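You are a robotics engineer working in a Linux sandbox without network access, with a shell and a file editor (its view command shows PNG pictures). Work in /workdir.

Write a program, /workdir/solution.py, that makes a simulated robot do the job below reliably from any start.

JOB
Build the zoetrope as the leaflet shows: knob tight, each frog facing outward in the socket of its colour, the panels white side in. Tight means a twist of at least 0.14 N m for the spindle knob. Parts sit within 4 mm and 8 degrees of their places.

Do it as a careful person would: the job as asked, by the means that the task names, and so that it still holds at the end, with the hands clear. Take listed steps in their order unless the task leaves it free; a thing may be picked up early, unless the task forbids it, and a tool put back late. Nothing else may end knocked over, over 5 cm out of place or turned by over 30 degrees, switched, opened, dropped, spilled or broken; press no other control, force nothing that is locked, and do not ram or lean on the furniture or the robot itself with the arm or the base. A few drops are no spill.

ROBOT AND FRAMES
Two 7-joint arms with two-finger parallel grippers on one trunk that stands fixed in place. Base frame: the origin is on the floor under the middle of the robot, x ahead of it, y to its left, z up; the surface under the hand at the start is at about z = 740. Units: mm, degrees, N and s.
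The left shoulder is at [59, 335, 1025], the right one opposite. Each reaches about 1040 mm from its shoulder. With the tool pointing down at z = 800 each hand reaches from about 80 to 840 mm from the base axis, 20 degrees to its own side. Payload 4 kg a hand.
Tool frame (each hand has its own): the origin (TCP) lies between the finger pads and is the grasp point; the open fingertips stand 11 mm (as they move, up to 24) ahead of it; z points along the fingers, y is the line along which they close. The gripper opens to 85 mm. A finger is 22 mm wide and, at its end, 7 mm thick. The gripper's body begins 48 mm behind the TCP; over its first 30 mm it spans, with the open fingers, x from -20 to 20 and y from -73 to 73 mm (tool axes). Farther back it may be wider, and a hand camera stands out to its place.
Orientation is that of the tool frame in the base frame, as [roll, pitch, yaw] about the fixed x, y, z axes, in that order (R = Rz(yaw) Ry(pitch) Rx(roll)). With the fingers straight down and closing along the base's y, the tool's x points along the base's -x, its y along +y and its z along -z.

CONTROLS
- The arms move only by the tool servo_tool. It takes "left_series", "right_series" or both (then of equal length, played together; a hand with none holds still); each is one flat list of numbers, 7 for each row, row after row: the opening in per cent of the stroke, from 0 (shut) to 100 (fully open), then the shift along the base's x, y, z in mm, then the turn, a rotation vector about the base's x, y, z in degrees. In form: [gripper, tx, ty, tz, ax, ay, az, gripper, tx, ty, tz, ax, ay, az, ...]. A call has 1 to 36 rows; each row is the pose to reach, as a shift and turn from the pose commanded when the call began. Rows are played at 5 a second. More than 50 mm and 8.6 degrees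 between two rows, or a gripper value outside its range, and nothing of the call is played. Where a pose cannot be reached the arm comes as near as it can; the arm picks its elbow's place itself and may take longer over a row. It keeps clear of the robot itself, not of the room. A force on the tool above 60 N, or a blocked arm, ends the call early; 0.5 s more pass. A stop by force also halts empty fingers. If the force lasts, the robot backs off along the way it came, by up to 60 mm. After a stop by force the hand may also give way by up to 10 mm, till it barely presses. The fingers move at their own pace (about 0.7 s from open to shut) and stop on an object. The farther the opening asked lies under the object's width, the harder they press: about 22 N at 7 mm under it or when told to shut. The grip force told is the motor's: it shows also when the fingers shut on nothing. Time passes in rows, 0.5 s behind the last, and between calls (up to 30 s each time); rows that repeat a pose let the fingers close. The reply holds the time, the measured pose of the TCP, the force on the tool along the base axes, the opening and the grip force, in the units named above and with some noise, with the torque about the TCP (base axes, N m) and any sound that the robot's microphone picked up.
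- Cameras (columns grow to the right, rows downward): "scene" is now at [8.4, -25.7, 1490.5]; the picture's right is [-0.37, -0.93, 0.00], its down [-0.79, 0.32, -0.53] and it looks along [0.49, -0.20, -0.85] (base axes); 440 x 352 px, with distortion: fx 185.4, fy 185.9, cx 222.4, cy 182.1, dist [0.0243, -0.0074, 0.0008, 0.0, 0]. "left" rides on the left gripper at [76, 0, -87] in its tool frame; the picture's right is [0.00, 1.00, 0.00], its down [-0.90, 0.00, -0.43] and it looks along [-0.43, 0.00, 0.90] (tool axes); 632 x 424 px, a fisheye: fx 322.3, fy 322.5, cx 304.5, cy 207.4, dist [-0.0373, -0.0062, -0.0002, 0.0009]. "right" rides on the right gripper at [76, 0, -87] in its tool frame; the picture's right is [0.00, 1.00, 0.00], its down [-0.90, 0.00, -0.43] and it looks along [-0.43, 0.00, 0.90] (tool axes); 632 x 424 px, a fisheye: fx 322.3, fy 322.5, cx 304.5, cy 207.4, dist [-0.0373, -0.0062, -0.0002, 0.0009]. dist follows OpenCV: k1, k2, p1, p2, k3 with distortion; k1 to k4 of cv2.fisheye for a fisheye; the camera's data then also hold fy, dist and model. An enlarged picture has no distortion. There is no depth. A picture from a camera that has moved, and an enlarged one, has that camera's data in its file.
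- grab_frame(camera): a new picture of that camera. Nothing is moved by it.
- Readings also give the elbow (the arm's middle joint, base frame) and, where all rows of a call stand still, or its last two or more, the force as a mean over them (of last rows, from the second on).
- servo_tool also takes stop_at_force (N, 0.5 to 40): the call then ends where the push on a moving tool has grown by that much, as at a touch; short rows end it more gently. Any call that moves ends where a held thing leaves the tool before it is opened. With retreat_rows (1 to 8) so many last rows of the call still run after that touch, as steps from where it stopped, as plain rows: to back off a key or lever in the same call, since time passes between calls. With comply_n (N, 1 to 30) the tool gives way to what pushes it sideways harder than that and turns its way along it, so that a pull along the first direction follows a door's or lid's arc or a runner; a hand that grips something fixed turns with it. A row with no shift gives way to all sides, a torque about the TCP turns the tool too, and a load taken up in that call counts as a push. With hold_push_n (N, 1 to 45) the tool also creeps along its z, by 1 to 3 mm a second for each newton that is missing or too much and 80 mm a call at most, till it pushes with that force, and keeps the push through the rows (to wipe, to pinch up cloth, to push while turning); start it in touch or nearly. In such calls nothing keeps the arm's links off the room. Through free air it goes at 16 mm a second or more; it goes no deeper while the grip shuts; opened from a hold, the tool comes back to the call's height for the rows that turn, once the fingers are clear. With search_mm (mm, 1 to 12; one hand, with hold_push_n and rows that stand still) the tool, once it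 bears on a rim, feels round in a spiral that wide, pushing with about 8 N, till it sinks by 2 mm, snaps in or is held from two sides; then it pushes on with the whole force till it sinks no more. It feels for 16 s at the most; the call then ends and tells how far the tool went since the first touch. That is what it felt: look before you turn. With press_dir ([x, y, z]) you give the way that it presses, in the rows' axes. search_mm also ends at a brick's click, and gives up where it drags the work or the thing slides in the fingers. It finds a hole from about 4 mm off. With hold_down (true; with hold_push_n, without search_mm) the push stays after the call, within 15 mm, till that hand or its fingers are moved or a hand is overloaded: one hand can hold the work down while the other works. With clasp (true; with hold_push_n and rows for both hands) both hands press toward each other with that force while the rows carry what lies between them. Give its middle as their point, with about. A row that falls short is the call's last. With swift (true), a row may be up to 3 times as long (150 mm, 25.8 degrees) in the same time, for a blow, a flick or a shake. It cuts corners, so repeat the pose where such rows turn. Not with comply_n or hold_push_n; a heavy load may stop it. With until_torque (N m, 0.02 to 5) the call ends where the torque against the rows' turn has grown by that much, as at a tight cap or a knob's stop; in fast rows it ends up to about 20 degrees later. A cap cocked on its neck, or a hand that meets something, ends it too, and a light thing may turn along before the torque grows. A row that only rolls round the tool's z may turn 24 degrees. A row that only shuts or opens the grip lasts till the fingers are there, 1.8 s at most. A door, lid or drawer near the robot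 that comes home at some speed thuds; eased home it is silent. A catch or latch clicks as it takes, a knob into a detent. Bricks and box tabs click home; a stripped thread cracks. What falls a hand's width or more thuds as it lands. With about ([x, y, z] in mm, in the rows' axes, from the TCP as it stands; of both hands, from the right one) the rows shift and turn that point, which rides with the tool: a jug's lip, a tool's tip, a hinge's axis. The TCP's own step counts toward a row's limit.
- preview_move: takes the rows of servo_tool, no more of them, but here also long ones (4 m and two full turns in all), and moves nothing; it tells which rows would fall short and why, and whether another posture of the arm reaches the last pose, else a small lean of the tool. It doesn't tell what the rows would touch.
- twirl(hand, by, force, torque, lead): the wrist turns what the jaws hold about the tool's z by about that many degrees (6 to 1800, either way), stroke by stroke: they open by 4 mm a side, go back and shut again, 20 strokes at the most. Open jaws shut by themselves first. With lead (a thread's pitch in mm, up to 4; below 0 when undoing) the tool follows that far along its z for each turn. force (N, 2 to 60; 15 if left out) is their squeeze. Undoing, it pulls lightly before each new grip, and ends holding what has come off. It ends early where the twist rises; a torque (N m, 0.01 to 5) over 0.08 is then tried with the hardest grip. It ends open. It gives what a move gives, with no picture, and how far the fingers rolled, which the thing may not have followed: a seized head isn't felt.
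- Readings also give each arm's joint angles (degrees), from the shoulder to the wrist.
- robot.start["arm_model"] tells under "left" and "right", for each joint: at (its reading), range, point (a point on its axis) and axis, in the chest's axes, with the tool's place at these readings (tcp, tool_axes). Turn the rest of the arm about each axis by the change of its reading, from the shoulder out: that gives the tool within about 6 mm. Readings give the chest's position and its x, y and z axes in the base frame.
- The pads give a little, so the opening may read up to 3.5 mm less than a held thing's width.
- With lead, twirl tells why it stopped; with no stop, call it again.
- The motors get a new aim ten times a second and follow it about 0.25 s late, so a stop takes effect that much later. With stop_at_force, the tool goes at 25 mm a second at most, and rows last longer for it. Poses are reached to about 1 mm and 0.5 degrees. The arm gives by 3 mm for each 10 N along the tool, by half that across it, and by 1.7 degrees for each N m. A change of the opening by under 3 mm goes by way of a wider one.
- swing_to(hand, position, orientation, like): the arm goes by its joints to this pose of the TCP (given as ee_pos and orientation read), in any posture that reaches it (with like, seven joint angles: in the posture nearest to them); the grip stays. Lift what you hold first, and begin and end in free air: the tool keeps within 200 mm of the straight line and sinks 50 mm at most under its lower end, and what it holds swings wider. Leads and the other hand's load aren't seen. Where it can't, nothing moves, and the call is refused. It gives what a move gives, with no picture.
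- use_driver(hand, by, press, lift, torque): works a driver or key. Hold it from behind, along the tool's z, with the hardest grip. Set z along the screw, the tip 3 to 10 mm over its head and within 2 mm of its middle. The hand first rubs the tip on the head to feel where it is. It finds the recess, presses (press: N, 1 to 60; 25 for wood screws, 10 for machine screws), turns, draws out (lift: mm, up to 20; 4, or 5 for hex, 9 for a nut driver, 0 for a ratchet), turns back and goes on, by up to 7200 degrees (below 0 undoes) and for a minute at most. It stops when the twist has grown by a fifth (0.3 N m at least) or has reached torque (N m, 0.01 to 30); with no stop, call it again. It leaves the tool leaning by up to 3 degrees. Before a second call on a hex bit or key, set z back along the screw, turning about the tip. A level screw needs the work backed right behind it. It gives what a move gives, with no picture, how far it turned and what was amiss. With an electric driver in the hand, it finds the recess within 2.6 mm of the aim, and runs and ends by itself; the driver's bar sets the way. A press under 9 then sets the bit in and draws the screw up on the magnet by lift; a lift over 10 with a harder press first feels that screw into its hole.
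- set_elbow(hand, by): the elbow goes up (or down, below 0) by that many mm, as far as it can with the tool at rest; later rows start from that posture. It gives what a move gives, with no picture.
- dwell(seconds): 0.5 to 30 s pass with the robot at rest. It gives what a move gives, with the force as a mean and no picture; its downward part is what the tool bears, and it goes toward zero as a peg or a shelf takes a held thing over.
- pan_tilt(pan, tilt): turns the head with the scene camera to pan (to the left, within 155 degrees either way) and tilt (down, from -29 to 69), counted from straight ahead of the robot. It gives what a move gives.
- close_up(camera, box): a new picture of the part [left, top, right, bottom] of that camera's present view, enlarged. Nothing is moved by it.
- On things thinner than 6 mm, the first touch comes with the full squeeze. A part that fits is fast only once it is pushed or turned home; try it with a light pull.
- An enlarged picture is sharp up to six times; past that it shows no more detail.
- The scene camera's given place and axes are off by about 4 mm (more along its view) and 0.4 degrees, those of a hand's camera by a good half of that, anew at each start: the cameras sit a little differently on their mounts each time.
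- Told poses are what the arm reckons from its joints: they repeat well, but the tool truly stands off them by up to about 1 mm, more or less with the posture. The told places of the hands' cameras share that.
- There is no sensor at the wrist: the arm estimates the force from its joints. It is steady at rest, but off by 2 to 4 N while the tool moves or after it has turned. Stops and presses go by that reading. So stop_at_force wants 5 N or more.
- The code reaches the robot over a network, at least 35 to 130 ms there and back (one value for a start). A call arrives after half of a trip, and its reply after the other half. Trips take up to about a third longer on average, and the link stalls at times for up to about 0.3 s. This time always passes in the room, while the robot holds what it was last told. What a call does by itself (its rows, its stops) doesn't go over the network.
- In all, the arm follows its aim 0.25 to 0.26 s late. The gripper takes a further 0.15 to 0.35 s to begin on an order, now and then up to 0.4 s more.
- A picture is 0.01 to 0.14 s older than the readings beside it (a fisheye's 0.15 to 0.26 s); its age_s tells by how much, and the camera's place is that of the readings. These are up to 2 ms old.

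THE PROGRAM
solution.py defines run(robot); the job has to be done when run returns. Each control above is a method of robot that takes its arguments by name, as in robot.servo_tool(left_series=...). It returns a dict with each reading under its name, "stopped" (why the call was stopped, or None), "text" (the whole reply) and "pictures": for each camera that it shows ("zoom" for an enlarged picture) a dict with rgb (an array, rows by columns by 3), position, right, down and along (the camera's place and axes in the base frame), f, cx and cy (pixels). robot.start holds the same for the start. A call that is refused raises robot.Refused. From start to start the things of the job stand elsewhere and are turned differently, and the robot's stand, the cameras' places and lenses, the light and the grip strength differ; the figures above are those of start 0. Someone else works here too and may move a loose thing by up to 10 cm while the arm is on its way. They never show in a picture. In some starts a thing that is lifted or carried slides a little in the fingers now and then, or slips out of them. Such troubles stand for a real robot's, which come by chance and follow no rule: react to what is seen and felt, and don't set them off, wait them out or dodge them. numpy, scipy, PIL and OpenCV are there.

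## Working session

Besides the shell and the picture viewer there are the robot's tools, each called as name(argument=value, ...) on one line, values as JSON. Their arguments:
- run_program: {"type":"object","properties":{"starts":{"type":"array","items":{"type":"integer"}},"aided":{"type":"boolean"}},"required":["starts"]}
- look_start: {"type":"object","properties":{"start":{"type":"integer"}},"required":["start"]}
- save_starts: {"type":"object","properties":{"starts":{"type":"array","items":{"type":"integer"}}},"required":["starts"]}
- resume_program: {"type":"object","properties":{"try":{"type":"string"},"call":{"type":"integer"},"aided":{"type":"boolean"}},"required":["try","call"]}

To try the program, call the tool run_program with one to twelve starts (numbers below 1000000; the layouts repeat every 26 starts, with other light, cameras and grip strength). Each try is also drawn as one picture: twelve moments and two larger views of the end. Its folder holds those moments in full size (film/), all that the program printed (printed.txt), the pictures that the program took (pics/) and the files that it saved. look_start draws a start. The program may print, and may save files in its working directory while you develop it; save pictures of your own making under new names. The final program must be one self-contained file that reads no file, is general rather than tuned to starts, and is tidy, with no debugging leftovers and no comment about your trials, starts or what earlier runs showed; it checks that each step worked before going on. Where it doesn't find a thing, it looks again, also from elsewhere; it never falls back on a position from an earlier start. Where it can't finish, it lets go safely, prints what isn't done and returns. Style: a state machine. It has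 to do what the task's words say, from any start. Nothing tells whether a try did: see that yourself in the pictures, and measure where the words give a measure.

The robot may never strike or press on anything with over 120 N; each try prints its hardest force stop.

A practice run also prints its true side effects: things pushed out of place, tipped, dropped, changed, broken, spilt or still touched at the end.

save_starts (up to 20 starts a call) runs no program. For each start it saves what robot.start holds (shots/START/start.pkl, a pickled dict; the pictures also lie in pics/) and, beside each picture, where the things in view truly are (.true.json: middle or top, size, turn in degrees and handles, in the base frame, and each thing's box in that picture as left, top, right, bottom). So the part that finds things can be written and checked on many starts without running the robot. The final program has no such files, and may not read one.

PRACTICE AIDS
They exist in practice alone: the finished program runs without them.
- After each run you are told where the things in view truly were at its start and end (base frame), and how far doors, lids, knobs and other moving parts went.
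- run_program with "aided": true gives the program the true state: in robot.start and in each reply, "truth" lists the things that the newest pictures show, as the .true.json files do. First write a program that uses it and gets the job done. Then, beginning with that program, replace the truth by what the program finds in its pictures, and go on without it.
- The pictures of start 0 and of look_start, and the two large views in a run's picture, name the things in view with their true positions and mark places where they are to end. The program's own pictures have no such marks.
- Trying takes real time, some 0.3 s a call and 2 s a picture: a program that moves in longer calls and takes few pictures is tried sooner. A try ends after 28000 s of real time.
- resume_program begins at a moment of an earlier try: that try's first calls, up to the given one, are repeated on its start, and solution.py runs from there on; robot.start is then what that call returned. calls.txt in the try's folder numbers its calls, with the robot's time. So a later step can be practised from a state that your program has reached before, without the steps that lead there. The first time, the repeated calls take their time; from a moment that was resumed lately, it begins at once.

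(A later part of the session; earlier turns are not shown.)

```bash
cd /workdir && cat src/40_vision.py
```

```text
# --------------------------------------------------------------------------
# Finding things in pictures
# --------------------------------------------------------------------------

def best_fit(fits):
    return max(fits, key=lambda fit: fit.merit, default=Fit(None, 0.0))


def distinct(poses, count, distance, angle):
    """The first so many poses that differ from each other by this distance or this angle."""
    chosen = []
    for pose in poses:
        if all(np.greater(pose.gap(other), (distance, angle)).any() for other in chosen):
            chosen.append(pose)
        if len(chosen) == count:
            break
    return chosen


def mount_error(view, tool, width):
    """The hand camera's offset from its told place, from how it sees the open fingers."""
    view.pose = view.told
    edges = np.concatenate([finger_edges(side, width) for side in (-1, 1)])
    tip, inner = tip_ahead(width), width / 2
    outline = np.array([(11, 6.5, -6), (11, 6.5, -10), (9.7, 4.5, -1.65), (9.7, 2, -1.65), (4, 0, 0), (-2, 0, 0),
                        (-11, 0, -8), (-11, 0, -14), (-11, 0, -20)]) + (0, inner, tip)
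    core = np.array([4.0, inner, tip - 18])
    shifts = block(*[np.arange(-7.5, 7.6, 0.75)] * 3)
    brightness = np.log(view.smooth.sum(2) + 30)
    contrast = 0
    for side in (-1, 1):
        at = view.project(tool(outline * (1, side, 1) + shifts[:, None]))
        inward = 2.5 * unit(view.project(tool(core * (1, side, 1) + shifts[:, None])) - at)
        step = view.sample(at - inward, brightness) - view.sample(at + inward, brightness)
        contrast = contrast + np.minimum(abs(step), 0.4).sum(1)
    starts = distinct((tool @ Pose(p=shift) for shift in shifts[np.argsort(-contrast)]), 12, 2.0, 1.0)
    prior = (0.01, 0.01, 0.01, 0.6, 0.6, 0.6)
    seen, share = best_fit(fit_pose([view], lambda *_: edges, start, (1.2, 0.8, 0.6), prior) for start in starts)
    return Fit(view.told.inv() @ tool @ seen.inv() @ view.told, share)


def find_fixture(view, thing, xs, ys, yaws):
    """Where on the table, within these ranges, a thing that stands flat is."""
    pose = hunt(view, thing.lines, np.arange(*xs, 5.0), np.arange(*ys, 5.0), yaws, TABLE)
    return fit_pose([view], thing.edges, pose, (5, 3, 1.5), LEVEL if len(yaws) > 1 else ROUND)


def wood_like(view, sample, others):
    """The mask of pixels whose tint is nearer to that at the sample points than to those at the others."""
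    tint = cv2.GaussianBlur(tints(view), (0, 0), 2.0)
    known = [np.median(view.sample(view.project(points), tint), 0) for points in [sample, *others]] + [(0, 0)]
    return np.argmin([np.linalg.norm(tint - value, axis=2) for value in known], 0) == 0


def find_platter(view, height, near=None):
    """The rough pose of a platter that stands level at this height, from the ring of coloured sockets."""
    masks = [coloured(view, colour) for colour in COLOURS]
    tops = np.array([socket(rectangle(8.3, 8.3, 11, 2, 2)[:, 0]) for socket in Platter.SOCKETS])
    seeds = [] if near is None else [(np.r_[near[:2], height], np.zeros(3))]
    for mask, top in zip(masks, tops):
        seeds += [(blob.place, top.mean(0)) for blob in blobs(view, mask, height + top[0, 2], 60)[:8]]
    if not seeds:
        return Fit(None, 0.0)
    places, anchors = np.array(seeds).transpose(1, 0, 2)
    blur = 1.5 * view.scale(places[0])
    masks = [cv2.GaussianBlur(mask.astype(np.float32), (0, 0), min(blur, 8.0)) for mask in masks]
    best = Fit(None, 0.0)
    for yaw in np.arange(0, 360, 1.5):
        spin = Pose.upright((0, 0, 0), yaw)
        centres = places - spin(anchors)
        merit = np.mean([view.sample(at, mask) * view.shows(at) for mask, at in zip(
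            masks, view.project(centres[None, :, None] + spin(tops)[:, None]))], (0, 2))
        if merit.max() > best.merit:
            best = Fit(spin.shifted(centres[merit.argmax()]), merit.max())
    return best


class Sighting:
    """A frog in one view: what speaks, pixel by pixel, for its skin and for its eyes."""

    RADIUS, COARSE = 72.0, 0.6

    def __init__(self, view, frog, point):
        self.frog = frog
        self.scale = float(np.clip(view.scale(point), 1.5, 4.0))
        self.view = view = view.around(point, self.RADIUS, self.scale)
        shown = view.shows(view.grid, 0)
        own = cv2.morphologyEx(coloured(view, *frog.tints) * shown, cv2.MORPH_OPEN, disc(1.2 * self.scale))
        count, labels, stats, centres = cv2.connectedComponentsWithStats(cv2.dilate(own, disc(4 * self.scale)))
        off = np.linalg.norm(centres - view.centre, axis=1) / self.scale
        weight = stats[:, cv2.CC_STAT_AREA] * np.exp(-(off / 35) ** 2) * (np.arange(count) > 0)
        self.mask = own * (labels == weight.argmax())
        self.area = self.mask.sum() / self.scale ** 2
        self.centre = centroid(self.mask)

        pallor = view.smooth.min(2)
        pale = pallor > 1.25 * cv2.morphologyEx(pallor, cv2.MORPH_OPEN, disc(13 * self.scale)) + 12
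        pale &= coloured(view, "plain") > 0
        filled = cv2.morphologyEx(self.mask, cv2.MORPH_CLOSE, disc(3 * self.scale))
        unknown = (pale | (filled > 0) | (coloured(view, *COLOURS) > 0) | (view.smooth.max(2) < 30))
        self.evidence = np.dstack([np.zeros(pale.shape), np.where(self.mask, 1.0, np.where(unknown, -0.2, -1.0)),
                                   np.where(pale, 1.5, np.where(self.mask, -1.0, -0.4))]).astype(np.float32)
        self.evidence[~shown] = 0

    def sketch_merits(self, turns, places):
        """How well the frog's balls cover the evidence at each of many poses."""
        body, shrink = self.frog.body, self.COARSE / self.scale
        evidence = cv2.resize(self.evidence, None, fx=shrink, fy=shrink, interpolation=cv2.INTER_AREA)
        centres = body[:, :3] @ turns.transpose(0, 2, 1) + places[:, None]
        pixels = np.round(((self.view.project(centres) + 0.5) * shrink - 0.5) * 16).astype(int).tolist()
        radii = np.round((body[:, 3] * self.COARSE - 0.3) * 16).astype(int).tolist()
        orders = np.argsort(-(centres @ self.view.pose.R[:, 2] - 0.5 * body[:, 3]), 1).tolist()
        merits = []
        for at, order in zip(pixels, orders):
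            sketch = np.zeros(evidence.shape[:2] + (1,), np.uint8)
            for k in order:
                cv2.circle(sketch, at[k], radii[k], 1 + (k >= len(body) - 2), -1, cv2.LINE_8, 4)
            merits.append(np.take_along_axis(evidence, sketch, 2).sum())
        return np.array(merits) / self.COARSE ** 2 / (self.area + 100)

    def merit(self, pose):
        """How well the frog at this pose covers the evidence; about 1 at best."""
        frog, view = self.frog, self.view
        image = np.zeros(self.mask.shape + (1,), np.uint8)
        for cloud in frog.skin:
            Outline(cloud, pose, view).fill(image)
        eyes = np.concatenate(frog.eyes)
        for pixel in view.project(pose(eyes[~frog.behind_trunk(eyes, pose.inv()(view.pose.p))])):
            cv2.circle(image, np.round(pixel).astype(int).tolist(), round(0.6 * self.scale), 2, -1)
        return np.take_along_axis(self.evidence, image, 2).sum() / (self.mask.sum() + (image == 2).sum() + 1.0)


def refine_frog(sightings, pose, reaches, prior, frame=None):
    """Fits a frog to the outline of its colour, then to the edges in the pictures."""
    frog = sightings[0].frog
    masks = [seen.view.showing(seen.mask) for seen in sightings]
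    pose, _ = fit_pose(masks, frog.skin_edges, pose, reaches, prior, frame)
    pose, _ = fit_pose([seen.view for seen in sightings], frog.edges, pose, (1.5, 0.8), prior, frame)
    return Fit(pose, np.mean([seen.merit(pose) for seen in sightings]))


STANDING_TURNS = np.array([turn(UP * yaw) for yaw in range(0, 360, 10)])
FALLEN_TURNS = np.array([turn(unit(np.cross(UP, axis)) * angle_between(UP, axis)) @ turn(UP * roll)
                         for axis in globe(130) if axis[2] < 0.85 for roll in range(0, 360, 30)])


def find_frog(views, frog, point, ground=None):
    """The pose of a frog seen near a point. With one view only, it is taken to rest on the ground."""
    sightings = [seen for seen in (Sighting(view, frog, point) for view in views) if seen.area > 60]
    if len(sightings) < (1 if ground else 2):
        return Fit(None, 0.0)
    weights = frog.body[:-2, 3] ** 2
    middle = weights @ frog.body[:-2, :3] / weights.sum()

    def best_of(turns, count, prior):
        if len(sightings) > 1:
            centres = meeting_point([seen.view for seen in sightings], [seen.centre for seen in sightings])
        else:
            heights = ((middle - frog.body[:, :3]) @ turns[:, 2].T + frog.body[:, 3:]).max(0)
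            centres = sightings[0].view.on_level(sightings[0].centre, ground + heights)
        places = centres - turns @ middle
        merits = sum(seen.sketch_merits(turns, places) for seen in sightings)
        starts = distinct((Pose(turns[k], places[k]) for k in np.argsort(-merits)), count, np.inf, 38)
        return best_fit(refine_frog(sightings, pose, (6, 4, 2.5), prior) for pose in starts)

    standing = best_of(STANDING_TURNS, 3, STANDING if len(sightings) > 1 else LEVEL)
    if standing.merit > 0.8:
        return standing
    prior = FREE if len(sightings) > 1 else STIFF
    fallen = best_of(FALLEN_TURNS, 6, prior)
    for angle in (22, 12):
        starts = [fallen.pose.swung(axis * angle, middle) for axis in (EX, -EX, EY, -EY, UP, -UP)]
        fallen = best_fit([fallen] + [refine_frog(sightings, pose, (4, 3, 2), prior) for pose in starts])
    return fallen if fallen.merit > standing.merit + 0.05 else standing


KNOB_TINTS = ("brass", "yellow", "orange")
KNOB_TURNS = [np.eye(3), turn(EX * 180)] + [turn(UP * yaw) @ turn(EX * 90) for yaw in range(0, 360, 30)]


def find_knob(views, knob, point, ground=None):
    """The pose of the knob seen near a point. With one view only, it is taken to rest on the ground."""
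    views = [view.around(point, 45, float(np.clip(view.scale(point), 2.0, 4.0))) for view in views]
    rim = arc(15, 0, 40)
    centres = []
    for view in views:
        facing = Pose(view.pose.R, view.pose.p + norm(point - view.pose.p) * view.pose.R[:, 2])
        x, y, z = facing.p
        found = hunt(view, placed(Pose(facing.R), rim), x + np.arange(-25, 25), y + np.arange(-25, 25), [0], z)
        centres.append(view.project(found.p))
    middle = meeting_point(views, centres) if ground is None else views[0].on_level(centres[0], ground + knob.middle[2])

    def fitted(axes, prior):
        pose, share = fit_pose(views, knob.edges, Pose(axes, middle - axes @ knob.middle), (3, 2, 1), prior)
        inside = pose(knob.middle + 10 * globe(60))
        brass = np.mean([view.sample(view.project(inside), coloured(view, *KNOB_TINTS)) for view in views])
        return Fit(pose, share * min(1.0, 3 * brass))

    standing = fitted(KNOB_TURNS[0], (0, 0, 0.1, 30, 30, 30) if ground is None else ROUND)
    if standing.merit > 0.85:
        return standing
    fallen = best_fit(fitted(axes, (FREE if ground is None else STIFF)[:5] + (30,)) for axes in KNOB_TURNS)
    return fallen if fallen.merit > standing.merit + 0.1 else standing


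def face_brightness(views, pose, side):
    """How bright one side of a panel is, in the view that shows it best; None if none shows it."""
    view = max(views, key=lambda view: side * unit(pose.inv()(view.pose.p) - Panel.middle)[0])
    pixels = view.project(pose(block([2 * side], range(-30, 31, 6), range(40, 91, 10))))
    pixels = pixels[view.shows(pixels)]
    if side * unit(pose.inv()(view.pose.p) - Panel.middle)[0] < 0.08 or not len(pixels):
        return None
    return float(np.median(view.sample(pixels).min(1)) / np.percentile(view.smooth.min(2), 80))


def white_side_first(views, pose):
    """The pose of a panel, turned so that its x looks out of the side that is white."""
    front, back = (face_brightness(views, pose, side) for side in (1, -1))
    if (0.6 if front is None else front) >= (0.6 if back is None else back):
        return pose
    return pose @ Pose.upright((0, 0, 0), 180)


def refit(views, part, pose, axes, prior):
    """Measures a part that is near a pose; prior tells how firmly it is held along and about these axes."""
    frame = Pose(axes, pose(part.handle))
    if isinstance(part, Frog):
        sightings = [Sighting(view, part, pose(part.middle)) for view in views]
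        if min(seen.area for seen in sightings) < 60:
            return Fit(pose, 0.0)
        return refine_frog(sightings, pose, (5, 3, 2), prior, frame)
    shifts = [np.zeros(3)] + [2.5 * sign * axes[:, k] for k in range(3) for sign in (1, -1) if prior[k] < 1]
    return best_fit(fit_pose(views, part.edges, pose.shifted(shift), (3, 1.5, 0.8), prior, frame) for shift in shifts)
```

```bash
cd /workdir && sed -n 345,410p src/10_geometry.py; cat src/45_scene.py src/50_plan.py
```

```text
            edges = model(x, view)
            scale = view.scale(edges[:, 0].mean(0))
            matches.append((view, scale) + find_edges(view, edges, max(2.0, reach * scale)))
            shown += view.shows(view.project(edges[:, 0]), 3 + reach * scale).sum()

        def residuals(values):
            return np.concatenate([
                ((view.project(model(values, view)[ok, 0]) - pixels[ok]) * normal[ok]).sum(1) / scale
                for view, scale, pixels, normal, ok in matches])

        if sum(match[4].sum() for match in matches) < 2 * len(x) + 2:
            return x, 0.0
        grain = 0.7 / min(match[1] for match in matches)
        x = solve(residuals, x, 4, max(grain, reach * 0.4), prior)
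        share = float((np.abs(residuals(x)) < max(0.3, grain)).sum() / max(shown, 1))
    return x, share


Fit = namedtuple("Fit", "pose merit")

ROUND = (0, 0, 30, 30, 30, 30)
LEVEL = (0, 0, 30, 30, 30, 0)
STANDING = (0, 0, 0.1, 30, 30, 0)
STIFF = (0.3, 0.3, 0.3, 0.1, 0.1, 0.1)
FREE = (0.02,) * 6


def fit_pose(views, edges, pose, reaches, prior=FREE, frame=None):
    """Refines the pose of a rigid thing. edges(pose, view) gives its edges in its own frame.

    prior tells how firmly it is held along and about the axes of frame, else of its own.
    """
    frame = frame or pose
    inside = frame.inv() @ pose
    step, share = np.zeros(6), 0.0
    for reach in reaches:
        own = {view: placed(inside, edges(frame.nudged(step) @ inside, view)) for view in views}
        seen = [view for view in views if len(own[view])]
        if not seen:
            return Fit(pose, 0.0)
        step, share = fit_edges(seen, lambda x, view: placed(frame.nudged(x), own[view]), step, [reach], prior)
    return Fit(frame.nudged(step) @ inside, share)


def hunt(view, lines, xs, ys, yaws, z):
    """The upright pose, of those on a grid, at which these edges run best along edges in the view."""
    logs = cv2.GaussianBlur(np.log(view.smooth + 30), (0, 0), 1.0)
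    slopes = cv2.Sobel(logs, -1, 1, 0) + 1j * cv2.Sobel(logs, -1, 0, 1)
    field = -(slopes ** 2).sum(2) / ((abs(slopes) ** 2).sum(2) + 0.08)
    field = cv2.GaussianBlur(np.dstack([field.real, field.imag]).astype(np.float32), (0, 0), 2.0)
    places = block(xs, ys, [z])
    best = []
    for yaw in yaws:
        edges = placed(Pose.upright((0, 0, 0), yaw), lines)
        at = view.project(places[:, None] + edges[:, 0])
        along = unit(view.project(places[:, None] + edges.sum(1)) - at) @ [1, 1j]
        merit = (view.sample(at, field) @ [1, -1j] * along ** 2 * view.shows(at)).real.mean(1)
        best.append((merit.max(), yaw, places[merit.argmax()]))
    _, yaw, place = max(best)
    return Pose.upright(place, yaw)


def solid(xs, ys, zs, rounding=0.0, frame=Pose()):
    """A box with rounded upright edges, as one row: axes, middle, half sizes, rounding."""
    spans = np.array([xs, ys, zs], float)
    return np.r_[frame.R.ravel(), frame(spans.mean(1)), np.ptp(spans, axis=1) / 2, rounding][None]
# --------------------------------------------------------------------------
# What is known of the table
# --------------------------------------------------------------------------

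class Scene:
    """All things on the table, with the poses at which they were last seen."""

    def __init__(self):
        self.foot, self.rack, self.leaflet, self.board = Foot(), Rack(), Leaflet(), Board()
        self.platter, self.knob = Platter(), Knob()
        self.frogs = [Frog(station) for station in range(8)]
        self.panels = [Panel(number) for number in range(8)]
        self.stages = [[self.platter], [self.knob], self.frogs, self.panels]
        self.parts = sum(self.stages, [])
        self.things = [self.foot, self.rack, self.leaflet, self.board] + self.parts

    def solids(self, *left_out):
        return np.concatenate([solid((100, 1500), (-1500, 1500), (TABLE - 100, TABLE))] + [
            moved(thing.pose, thing.solids) for thing in self.things if thing.pose and thing not in left_out])

    def ground(self, point):
        """The height of the table, the board or the platter under a point."""
        heights = [TABLE]
        for thing, top in ((self.rack, BOARD), (self.board, BOARD), (self.platter, Platter.FLOOR)):
            if thing.pose and distances(thing.solids[:1], thing.pose.inv()([point]) * (1, 1, 0) + UP)[0, 0] < 0:
                heights.append(thing.pose.p[2] + top)
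        return max(heights)

    def on_table(self, point):
        x, y, _ = self.rack.pose.inv()(point)
        return -240 < x < 450 and -1150 < y < 230

    def small_loose_parts(self):
        return [part for part in self.frogs + [self.knob] if not part.fitted]

    # Seats.

    def stations(self, part):
        """The places on the platter at which a part may go."""
        if isinstance(part, Panel):
            return sorted(set(range(8)) - {panel.station for panel in self.panels if panel.fitted})
        return [part.station]

    def seat(self, part, station):
        """The pose of a part when it is home. The round parts keep their turn."""
        if part is self.platter:
            return Pose.upright(self.foot.pose(UP * Foot.COLLAR), part.pose.yaw)
        if part is self.knob:
            return Pose.upright(self.platter.pose(UP * (Platter.HUB + 1)), part.pose.yaw)
        return self.platter.pose @ (Platter.SLOTS if isinstance(part, Panel) else Platter.SOCKETS)[station]

    def is_home(self, part, station):
        seat = self.seat(part, station)
        return norm(part.place - seat(part.middle)) < 3.3 and part.pose.gap(seat)[1] < 7

    def on_spindle(self, part):
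        return norm((part.pose.p - self.foot.pose.p)[:2]) < 4 and part.pose.tilt < 10

    def place_platter(self, pose):
        """Takes note of the platter's pose on the spindle, and so of the foot's and of all that is built in."""
        self.platter.pose = pose
        self.foot.pose = Pose(p=pose.p - UP * Foot.COLLAR)
        for part in self.parts[1:]:
            if part.fitted:
                part.pose = self.seat(part, part.station)

    # Seeing.

    def spot_fixtures(self, top, front):
        """Finds the leaflet, the foot and the rack in the head camera's views."""
        for view, thing, xs, ys, yaws in ((front, self.leaflet, (480, 900), (-450, 200), np.arange(-20, 21, 2.5)),
                                          (top, self.foot, (230, 750), (-450, 200), [0]),
                                          (top, self.rack, (300, 700), (40, 480), np.arange(-10, 11, 2))):
            pose, merit = find_fixture(view, thing, xs, ys, yaws)
            if merit < 0.25:
                raise Setback(f"the {thing.name} was not found")
            thing.pose = pose
        self.fill_rack()

    def fill_rack(self):
        for panel, slot in zip(self.panels, Rack.SLOTS):
            panel.pose = self.rack.pose @ slot

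    def spot_board(self, view):
        """The platter's board is of the same wood as the rack's."""
        wood = wood_like(view, self.rack.pose(block(range(-140, 141, 10), (-140, -205), [BOARD])),
                         [self.foot.pose(arc(130, 0, 60)[:, 0])])
        view = copy.copy(view)
        view.blind = 1 - cv2.dilate(cv2.morphologyEx(wood.astype(np.uint8), cv2.MORPH_OPEN, disc(15)), disc(15))
        x, y, _ = self.platter.pose.p
        self.board.pose, _ = find_fixture(view, self.board, (x - 160, x + 160), (y - 150, y + 150), range(-10, 11, 2))

    def patches(self, view, part):
        """Places in a view that have the colour of a frog or the knob and are nothing else that is known."""
        known = [(self.leaflet, Leaflet.FACE(block(np.linspace(-155, 155, 5), np.linspace(-215, 215, 9), [0]))),
                 (self.foot, np.concatenate([arc(26, z, 16)[:, 0] for z in (20, Foot.COLLAR)]))]
        if self.platter.fitted:
            known.pop()
        known += [(self.platter, socket(Platter.SOCKET))
                  for socket, colour in zip(Platter.SOCKETS, COLOURS) if colour in part.tints]
        for other in (self.knob, self.frogs[COLOURS.index("yellow")]):
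            if other is not part and other.merit > other.sure and "brass" in part.tints:
                known += [(other, cloud) for cloud in other.clouds]
        blind = view.without([thing.pose(cloud) for thing, cloud in known if thing.pose]).blind
        return [blob.place for blob in blobs(view, coloured(view, *part.tints) * (1 - blind), TABLE + 28, 60, 4.0)
                if blob.area < 2500 and self.on_table(blob.place)]

    def spot(self, view, part):
        """Looks for a part anywhere in a view."""
        if part is self.platter:
            rough = best_fit(find_platter(view, TABLE + height) for height in (0, BOARD, Foot.COLLAR))
            return rough if rough.merit > 0.35 else Fit(None, 0.0)
        if isinstance(part, Panel):
            return Fit(None, 0.0)
        finder = find_knob if part is self.knob else find_frog
        return best_fit(finder([view], part, place, self.ground(place)) for place in self.patches(view, part)[:4])

    def refresh(self, view, *left_out):
        """Takes note of the loose frogs and the knob that a view shows clearly."""
        for part in self.small_loose_parts():
            if part not in left_out:
                pose, merit = self.spot(view, part)
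                if merit > part.sure and view.shows(view.project(pose(part.body[:, :3]))).all():
                    part.pose, part.merit = pose, merit

    def unmistakable(self, views, part):
        """The views, blind to the socket that has the same colour as the part."""
        if not isinstance(part, Frog) or not self.platter.pose:
            return views
        socket = self.platter.pose @ Platter.SOCKETS[part.station]
        return [view.without([socket(Platter.SOCKET)]) for view in views]

    def remeasure(self, views, part, pose, axes, prior):
        return refit(self.unmistakable(views, part), part, pose, axes, prior)

    def measure(self, views, part):
        """The pose of a part from two views of the place where it was spotted."""
        if isinstance(part, Frog):
            return find_frog(self.unmistakable(views, part), part, part.pose(part.middle * 0.8))
        if part is self.knob:
            return find_knob(views, part, part.place)
        if part is self.platter:
            rough = self.spot(views[0], part)
            return fit_pose(views, part.edges, rough.pose, (5, 3, 1.5, 0.8)) if rough.pose else rough
        return refit(views, part, white_side_first(views, part.pose), part.pose.R, (0, 0, 0.3, 0.5, 0.2, 0))

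    def measure_platter(self, views, screens):
        """Finds how the platter now stands on the spindle; screens are convex bodies in front of it."""
        platter = self.platter
        screens = screens + [part.pose(cloud) for part in self.parts[1:] if part.fitted for cloud in part.clouds]
        views = [view.without(screens) for view in views]

        def from_start(pose):
            return fit_pose(views, platter.edges, Pose.upright(pose.p, pose.yaw), (3, 1.5, 0.8), (0, 0, 1, 30, 30, 0))

        fit = from_start(platter.pose)
        rough = find_platter(views[0], platter.pose.p[2], platter.pose.p)
        if rough.merit > 0.2 and (fit.merit < 0.6 or rough.pose.gap(fit.pose)[1] > 20):
            other = from_start(rough.pose)
            fit = other if other.merit > fit.merit - 0.1 else fit
        if fit.merit < platter.sure:
            raise Setback("the platter was not seen on the spindle")
        self.place_platter(fit.pose)
# --------------------------------------------------------------------------
# Planning: which arm, which grasp, which way
# --------------------------------------------------------------------------

CRUISE = 850.0      # The hand and its load cross the table above this height.
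STANDOFF = 50.0     # A grasp is looked at once more from so far back.
PLAY = 9.0          # The fingers open by so much to let go.

Plan = namedtuple("Plan", "cost arm grasp station spin direct", defaults=(None, 0.0, True))


def raised(tool, body, height):
    """A tool pose lifted until a body of balls in its frame is above this height."""
    return tool.shifted(UP * max(0.0, height - (tool(body[:, :3])[:, 2] - body[:, 3]).min()))


def laden(opening, part, held):
    """The balls of a gripper and of the part that it holds at this pose in the tool frame."""
    return np.r_[gripper_body(round(opening)), np.c_[held(part.body[:, :3]), part.body[:, 3]]]


def tightness(gap, room):
    """The cost of a pose that leaves this gap to other things and this room to the arm's limits."""
    return np.inf if gap < 1.0 or room < 0 else max(0.0, 8 - gap) + max(0.0, 10 - room) / 3


def cheapest(plans, count):
    return sorted((plan for plan in plans if plan[0] < np.inf), key=lambda plan: plan[0])[:count]


class Planner:
    def __init__(self, rig, scene):
        self.rig, self.scene = rig, scene

    def route(self, arm, goal, part=None, held=None):
        """Rows that take an arm up, across and down to a pose, clear of everything; None if there is no way."""
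        other, start = self.rig.other(arm), arm.pose
        solids = np.r_[self.scene.solids(part), moved(other.pose, gripper_solids(other.width))]
        body = laden(arm.width, part, held) if part else gripper_body(round(max(arm.width, arm.opening)))
        for height, detour in itertools.product(CRUISE + np.array([0, 25, 50, 85, 130, 180]), (0, -130, 130)):
            first, last = raised(start, body, height), raised(goal, body, height)
            across = arm.leg(first, last, PACE / (1 + abs(detour) / 130), arm.joints[6])
            bulge = np.sin(np.pi * eased(len(across))) * detour * min(1.0, len(across) / 18)
            across = [pose.shifted(EX * by) for pose, by in zip(across, bulge)]
            checked = [first, last] + across[::2]
            if arm.room(*checked, winding=False) > -1 and all(clearance(solids, body, at, 15) > 14 for at in checked):
                up, down = arm.leg(start, first, PACE / 2), arm.leg(last, goal, PACE / 2)
                return up * (start.gap(first)[0] > 0) + across + down * (last.gap(goal)[0] > 0)
        return None

    def viewpoints(self, arm, thing, point, distance, baseline=None):
        """Pairs of tool poses, best first, that show a point from two sides."""
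        solids, screens, found = self.scene.solids(), self.scene.solids(thing), []
        for yaw, (pitch, aside), farther in itertools.product(
                arm.pose.yaw + np.arange(0, 360, 30), ((0, 0), (0, 14), (-15, 0), (-30, 10)), (0, 50)):
            axes = fingers_down(yaw, pitch)
            middle = Pose(axes, point - axes @ (LENS + (distance + farther) * turn(-EY * aside) @ UP))
            pair = [middle.shifted(side * (axes[:, 1] if baseline is None else baseline)) for side in (-42, 42)]
            room = arm.room(*pair)
            if room > 0:
                gap = min(clearance(solids, gripper_body(STROKE), pose) for pose in pair)
                sight = np.concatenate([np.linspace(point, pose(LENS), 14)[2:] for pose in pair])
                hidden = max(0.0, 22 - distances(screens, sight).min())
                cost = arm.pose.gap(middle)[1] / 40 + (aside - 2 * pitch + farther / 2) / 10 + hidden / 2
                found.append((tightness(gap - 16, room) + cost, sorted(pair, key=lambda pose: arm.pose.gap(pose)[0])))
        return [pair for _, pair in cheapest(found, 12)]

    def picks(self, part, grasps, arms, count=12, more_solids=None):
        """The best ways to take a part where it is."""
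        solids = self.scene.solids(part) if more_solids is None else np.r_[self.scene.solids(part), more_solids]
        found = []
        steep = [(grasp.cost + (180 - tool.tilt) / 15, grasp, tool) for grasp in grasps
                 for tool in [part.pose @ grasp.tool] if tool.R[2, 2] < -0.75]
        for cost, grasp, tool in cheapest(steep, 600):
            if len(found) >= count and cost > cheapest(found, count)[-1].cost - 4:
                break
            gap = clearance(solids, gripper_body(grasp.opening), tool, 8)
            if gap > 1:
                gap = min([gap, clearance(solids, gripper_body(grasp.width), tool, 8)] + [
                    clearance(solids, gripper_body(grasp.opening), backed(tool, by), 8) for by in (20, STANDOFF)])
                cost += 10 * (clearance(solids, part.body, part.pose.shifted(UP * 20), 1) < 0)
                lifted = raised(tool, laden(grasp.width, part, grasp.tool.inv()), CRUISE + 25)
                found += [Plan(cost + 2 * arm.parked + tightness(gap, arm.room(tool, backed(tool, STANDOFF), lifted)),
                               arm, grasp) for arm in arms]
                found = cheapest(found, count)
        return found

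    def seatings(self, part, picks, spin=0.0):
        """The ways on from these picks into a seat, if the platter is first spun by this angle."""
        scene, found = self.scene, []
        axis = Pose(p=scene.foot.pose.p)
        spun = axis @ Pose(turn(UP * spin)) @ axis.inv()
        built = [thing for thing in scene.parts if thing.fitted]
        solids = np.concatenate([scene.solids(part, *built)] + [moved(spun @ it.pose, it.solids) for it in built])
        for pick, station in itertools.product(picks, scene.stations(part)):
            tool = spun @ self.seat_for(pick.arm, part, station, pick.grasp.tool) @ pick.grasp.tool
            height = CRUISE + (50 if isinstance(part, Panel) else 25)
            room = pick.arm.room(tool, raised(tool, laden(pick.grasp.width, part, pick.grasp.tool.inv()), height))
            if room > 0:
                gap = clearance(solids, gripper_body(pick.grasp.width + PLAY), tool, 8)
                found.append(pick._replace(cost=pick.cost + tightness(gap, room), station=station, spin=spin))
        return cheapest(found, 99)

    def seat_for(self, arm, part, station, tool):
        """A part's seat; for a round part, turned so that the arm's last joint is far from its limits."""
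        seat = self.scene.seat(part, station)
        if station is None:
            wrist = arm.posture(seat @ tool)[0][6]
            seat = seat @ Pose(turn(UP * arm.sign * (wrist - np.clip(wrist, -90, 90))))
        return seat

    def with_spin(self, part, picks):
        """The ways into a seat, after the least spin that brings many seats into reach, if one is needed."""
        def rank(plans):
            spin = plans[0].spin
            return plans[0].cost - 2 * len({plan.station for plan in plans}) + abs(spin) / 60 + (spin > 0)

        plans = self.seatings(part, picks)
        if not picks or self.scene.stations(part) == [None] or (plans and plans[0].cost < picks[0].cost + 14):
            return plans
        options = [self.seatings(part, picks, spin) for spin in np.arange(-180, 180, 22.5) if spin]
        spun = min(filter(None, options), key=rank, default=[])
        return cheapest(plans + [plan._replace(cost=plan.cost + 8) for plan in spun], 99)

    def plans(self, part):
        """The ways, best first, to take a part and build it in, with one hand or by way of both."""
        arms = self.rig.arms.values()
        direct = self.with_spin(part, self.picks(part, part.grasps(), arms, 24))
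        return direct or [pick._replace(cost=pick.cost + 30, direct=False)
                          for pick in self.picks(part, part.spare_grasps(), arms)]

    def hub_turns(self, arm, spin):
        """Tool poses at which an arm can take the platter's hub and spin it, best first."""
        platter, found = self.scene.platter, []
        solids = self.scene.solids(platter, self.scene.knob)
        for yaw in np.arange(0, 360, 11.25):
            tool = platter.pose @ Pose(turn(UP * yaw)) @ Platter.HUB_GRASP.tool
            wrist = arm.posture(tool)[0][6]
            room = min(arm.room(tool, tool.shifted(UP * 100)), (168 - abs(wrist - arm.sign * spin)) / 2)
            gap = clearance(solids, gripper_body(Platter.HUB_GRASP.opening), tool, 8)
            found.append((tightness(gap, room) + abs(wrist - arm.joints[6]) / 90, tool))
        return [tool for _, tool in cheapest(found, 6)]

    @staticmethod
    def takeovers(giver, part, held):
        """The grasps, each with its cost, that keep clear of the hand that holds a part."""
        fingers = moved(held.inv(), gripper_solids(giver.width + PLAY))
        return cheapest([(grasp.cost + tightness(clearance(fingers, gripper_body(grasp.opening), grasp.tool) + 1, 10),
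                          grasp) for grasp in part.grasps()], 12)

    def meetings(self, giver, part, held):
        """Poses of a part, best first, at which the other hand can take it over, each with that hand's grasp."""
        taker, solids = self.rig.other(giver), self.scene.solids(part)
        grasps, found = self.takeovers(giver, part, held), []
        for rise, slant, roll, x, y in itertools.product((45, 20, 0, 65), (0, 25, -25), range(0, 360, 20),
                                                         (400, 470), (0, 90, -90)):
            axes = turn(UP * taker.sign * (90 + slant)) @ turn(EY * (90 - rise)) @ turn(UP * roll)
            pose = Pose(axes, (x, y, 980))
            give = pose @ held.inv()
            if give.R[2, 2] < 0.1 and give.R[1, 2] * taker.sign > 0.3:
                room = giver.room(give, backed(give, 2 * STANDOFF))
                for cost, grasp in grasps * (room > 3):
                    take = pose @ grasp.tool
                    both = min(room, taker.room(take, backed(take, 2 * STANDOFF)))
                    over_drum = norm((pose.p - self.scene.foot.pose.p)[:2]) < 220
                    found.append((cost + tightness(8, both / 2 - 2) + 3 * over_drum + abs(slant) / 25
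                                  + giver.pose.gap(give)[1] / 90, pose, grasp))
        return [(pose, grasp) for _, pose, grasp in cheapest(found, 30)
                if all(clearance(solids, gripper_body(STROKE), pose @ tool) > 25 for tool in (held.inv(), grasp.tool))]

    def in_the_way(self, part):
        """Whether a loose part would be under the platter, or too near it to be taken, once that is on."""
        drum = moved(self.scene.foot.pose, post(Platter.RADIUS + 4, 0, Foot.COLLAR + 22))
        gap = clearance(drum, part.body, part.pose, 60)
        if gap > 50 or gap < 3:
            return gap < 3
        grasps = part.grasps() if part.pose.tilt < 20 else part.spare_grasps()
        return not self.picks(part, grasps, self.rig.arms.values(), 1, drum)

    def free_spots(self, arm, part, held):
        """Poses, nearest first, at which a held part can be put down as it is turned now, out of the way."""
        scene, found = self.scene, []
        solids = scene.solids(part)
        for spot in scene.rack.pose(block(range(-120, 160, 20), range(-900, -60, 20), [0])):
            pose = part.pose.shifted((spot - part.place) * (1, 1, 0))
            under = {scene.ground(at) for at in spot + arc(0.6 * part.size, 0, 8)[:, 0]}
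            if len(under) == 1 and norm(spot - scene.foot.pose.p) > Platter.RADIUS + 30 + part.size \
                    and spot[1] > scene.board.pose.p[1] - 60:
                pose = pose.shifted(UP * (under.pop() - part.lowest(pose)))
                tool = pose @ held.inv()
                gap = clearance(solids, laden(arm.width + 20, part, held), tool.shifted(UP * 30))
                low = clearance(solids[solids[:, 14] < 14], part.body, pose)
                found.append((tightness(min(gap - 21, low - 12), arm.room(tool, tool.shifted(UP * 130)))
                              + norm(spot - part.place) / 60, pose))
        return [pose for _, pose in cheapest(found, 6)]
```

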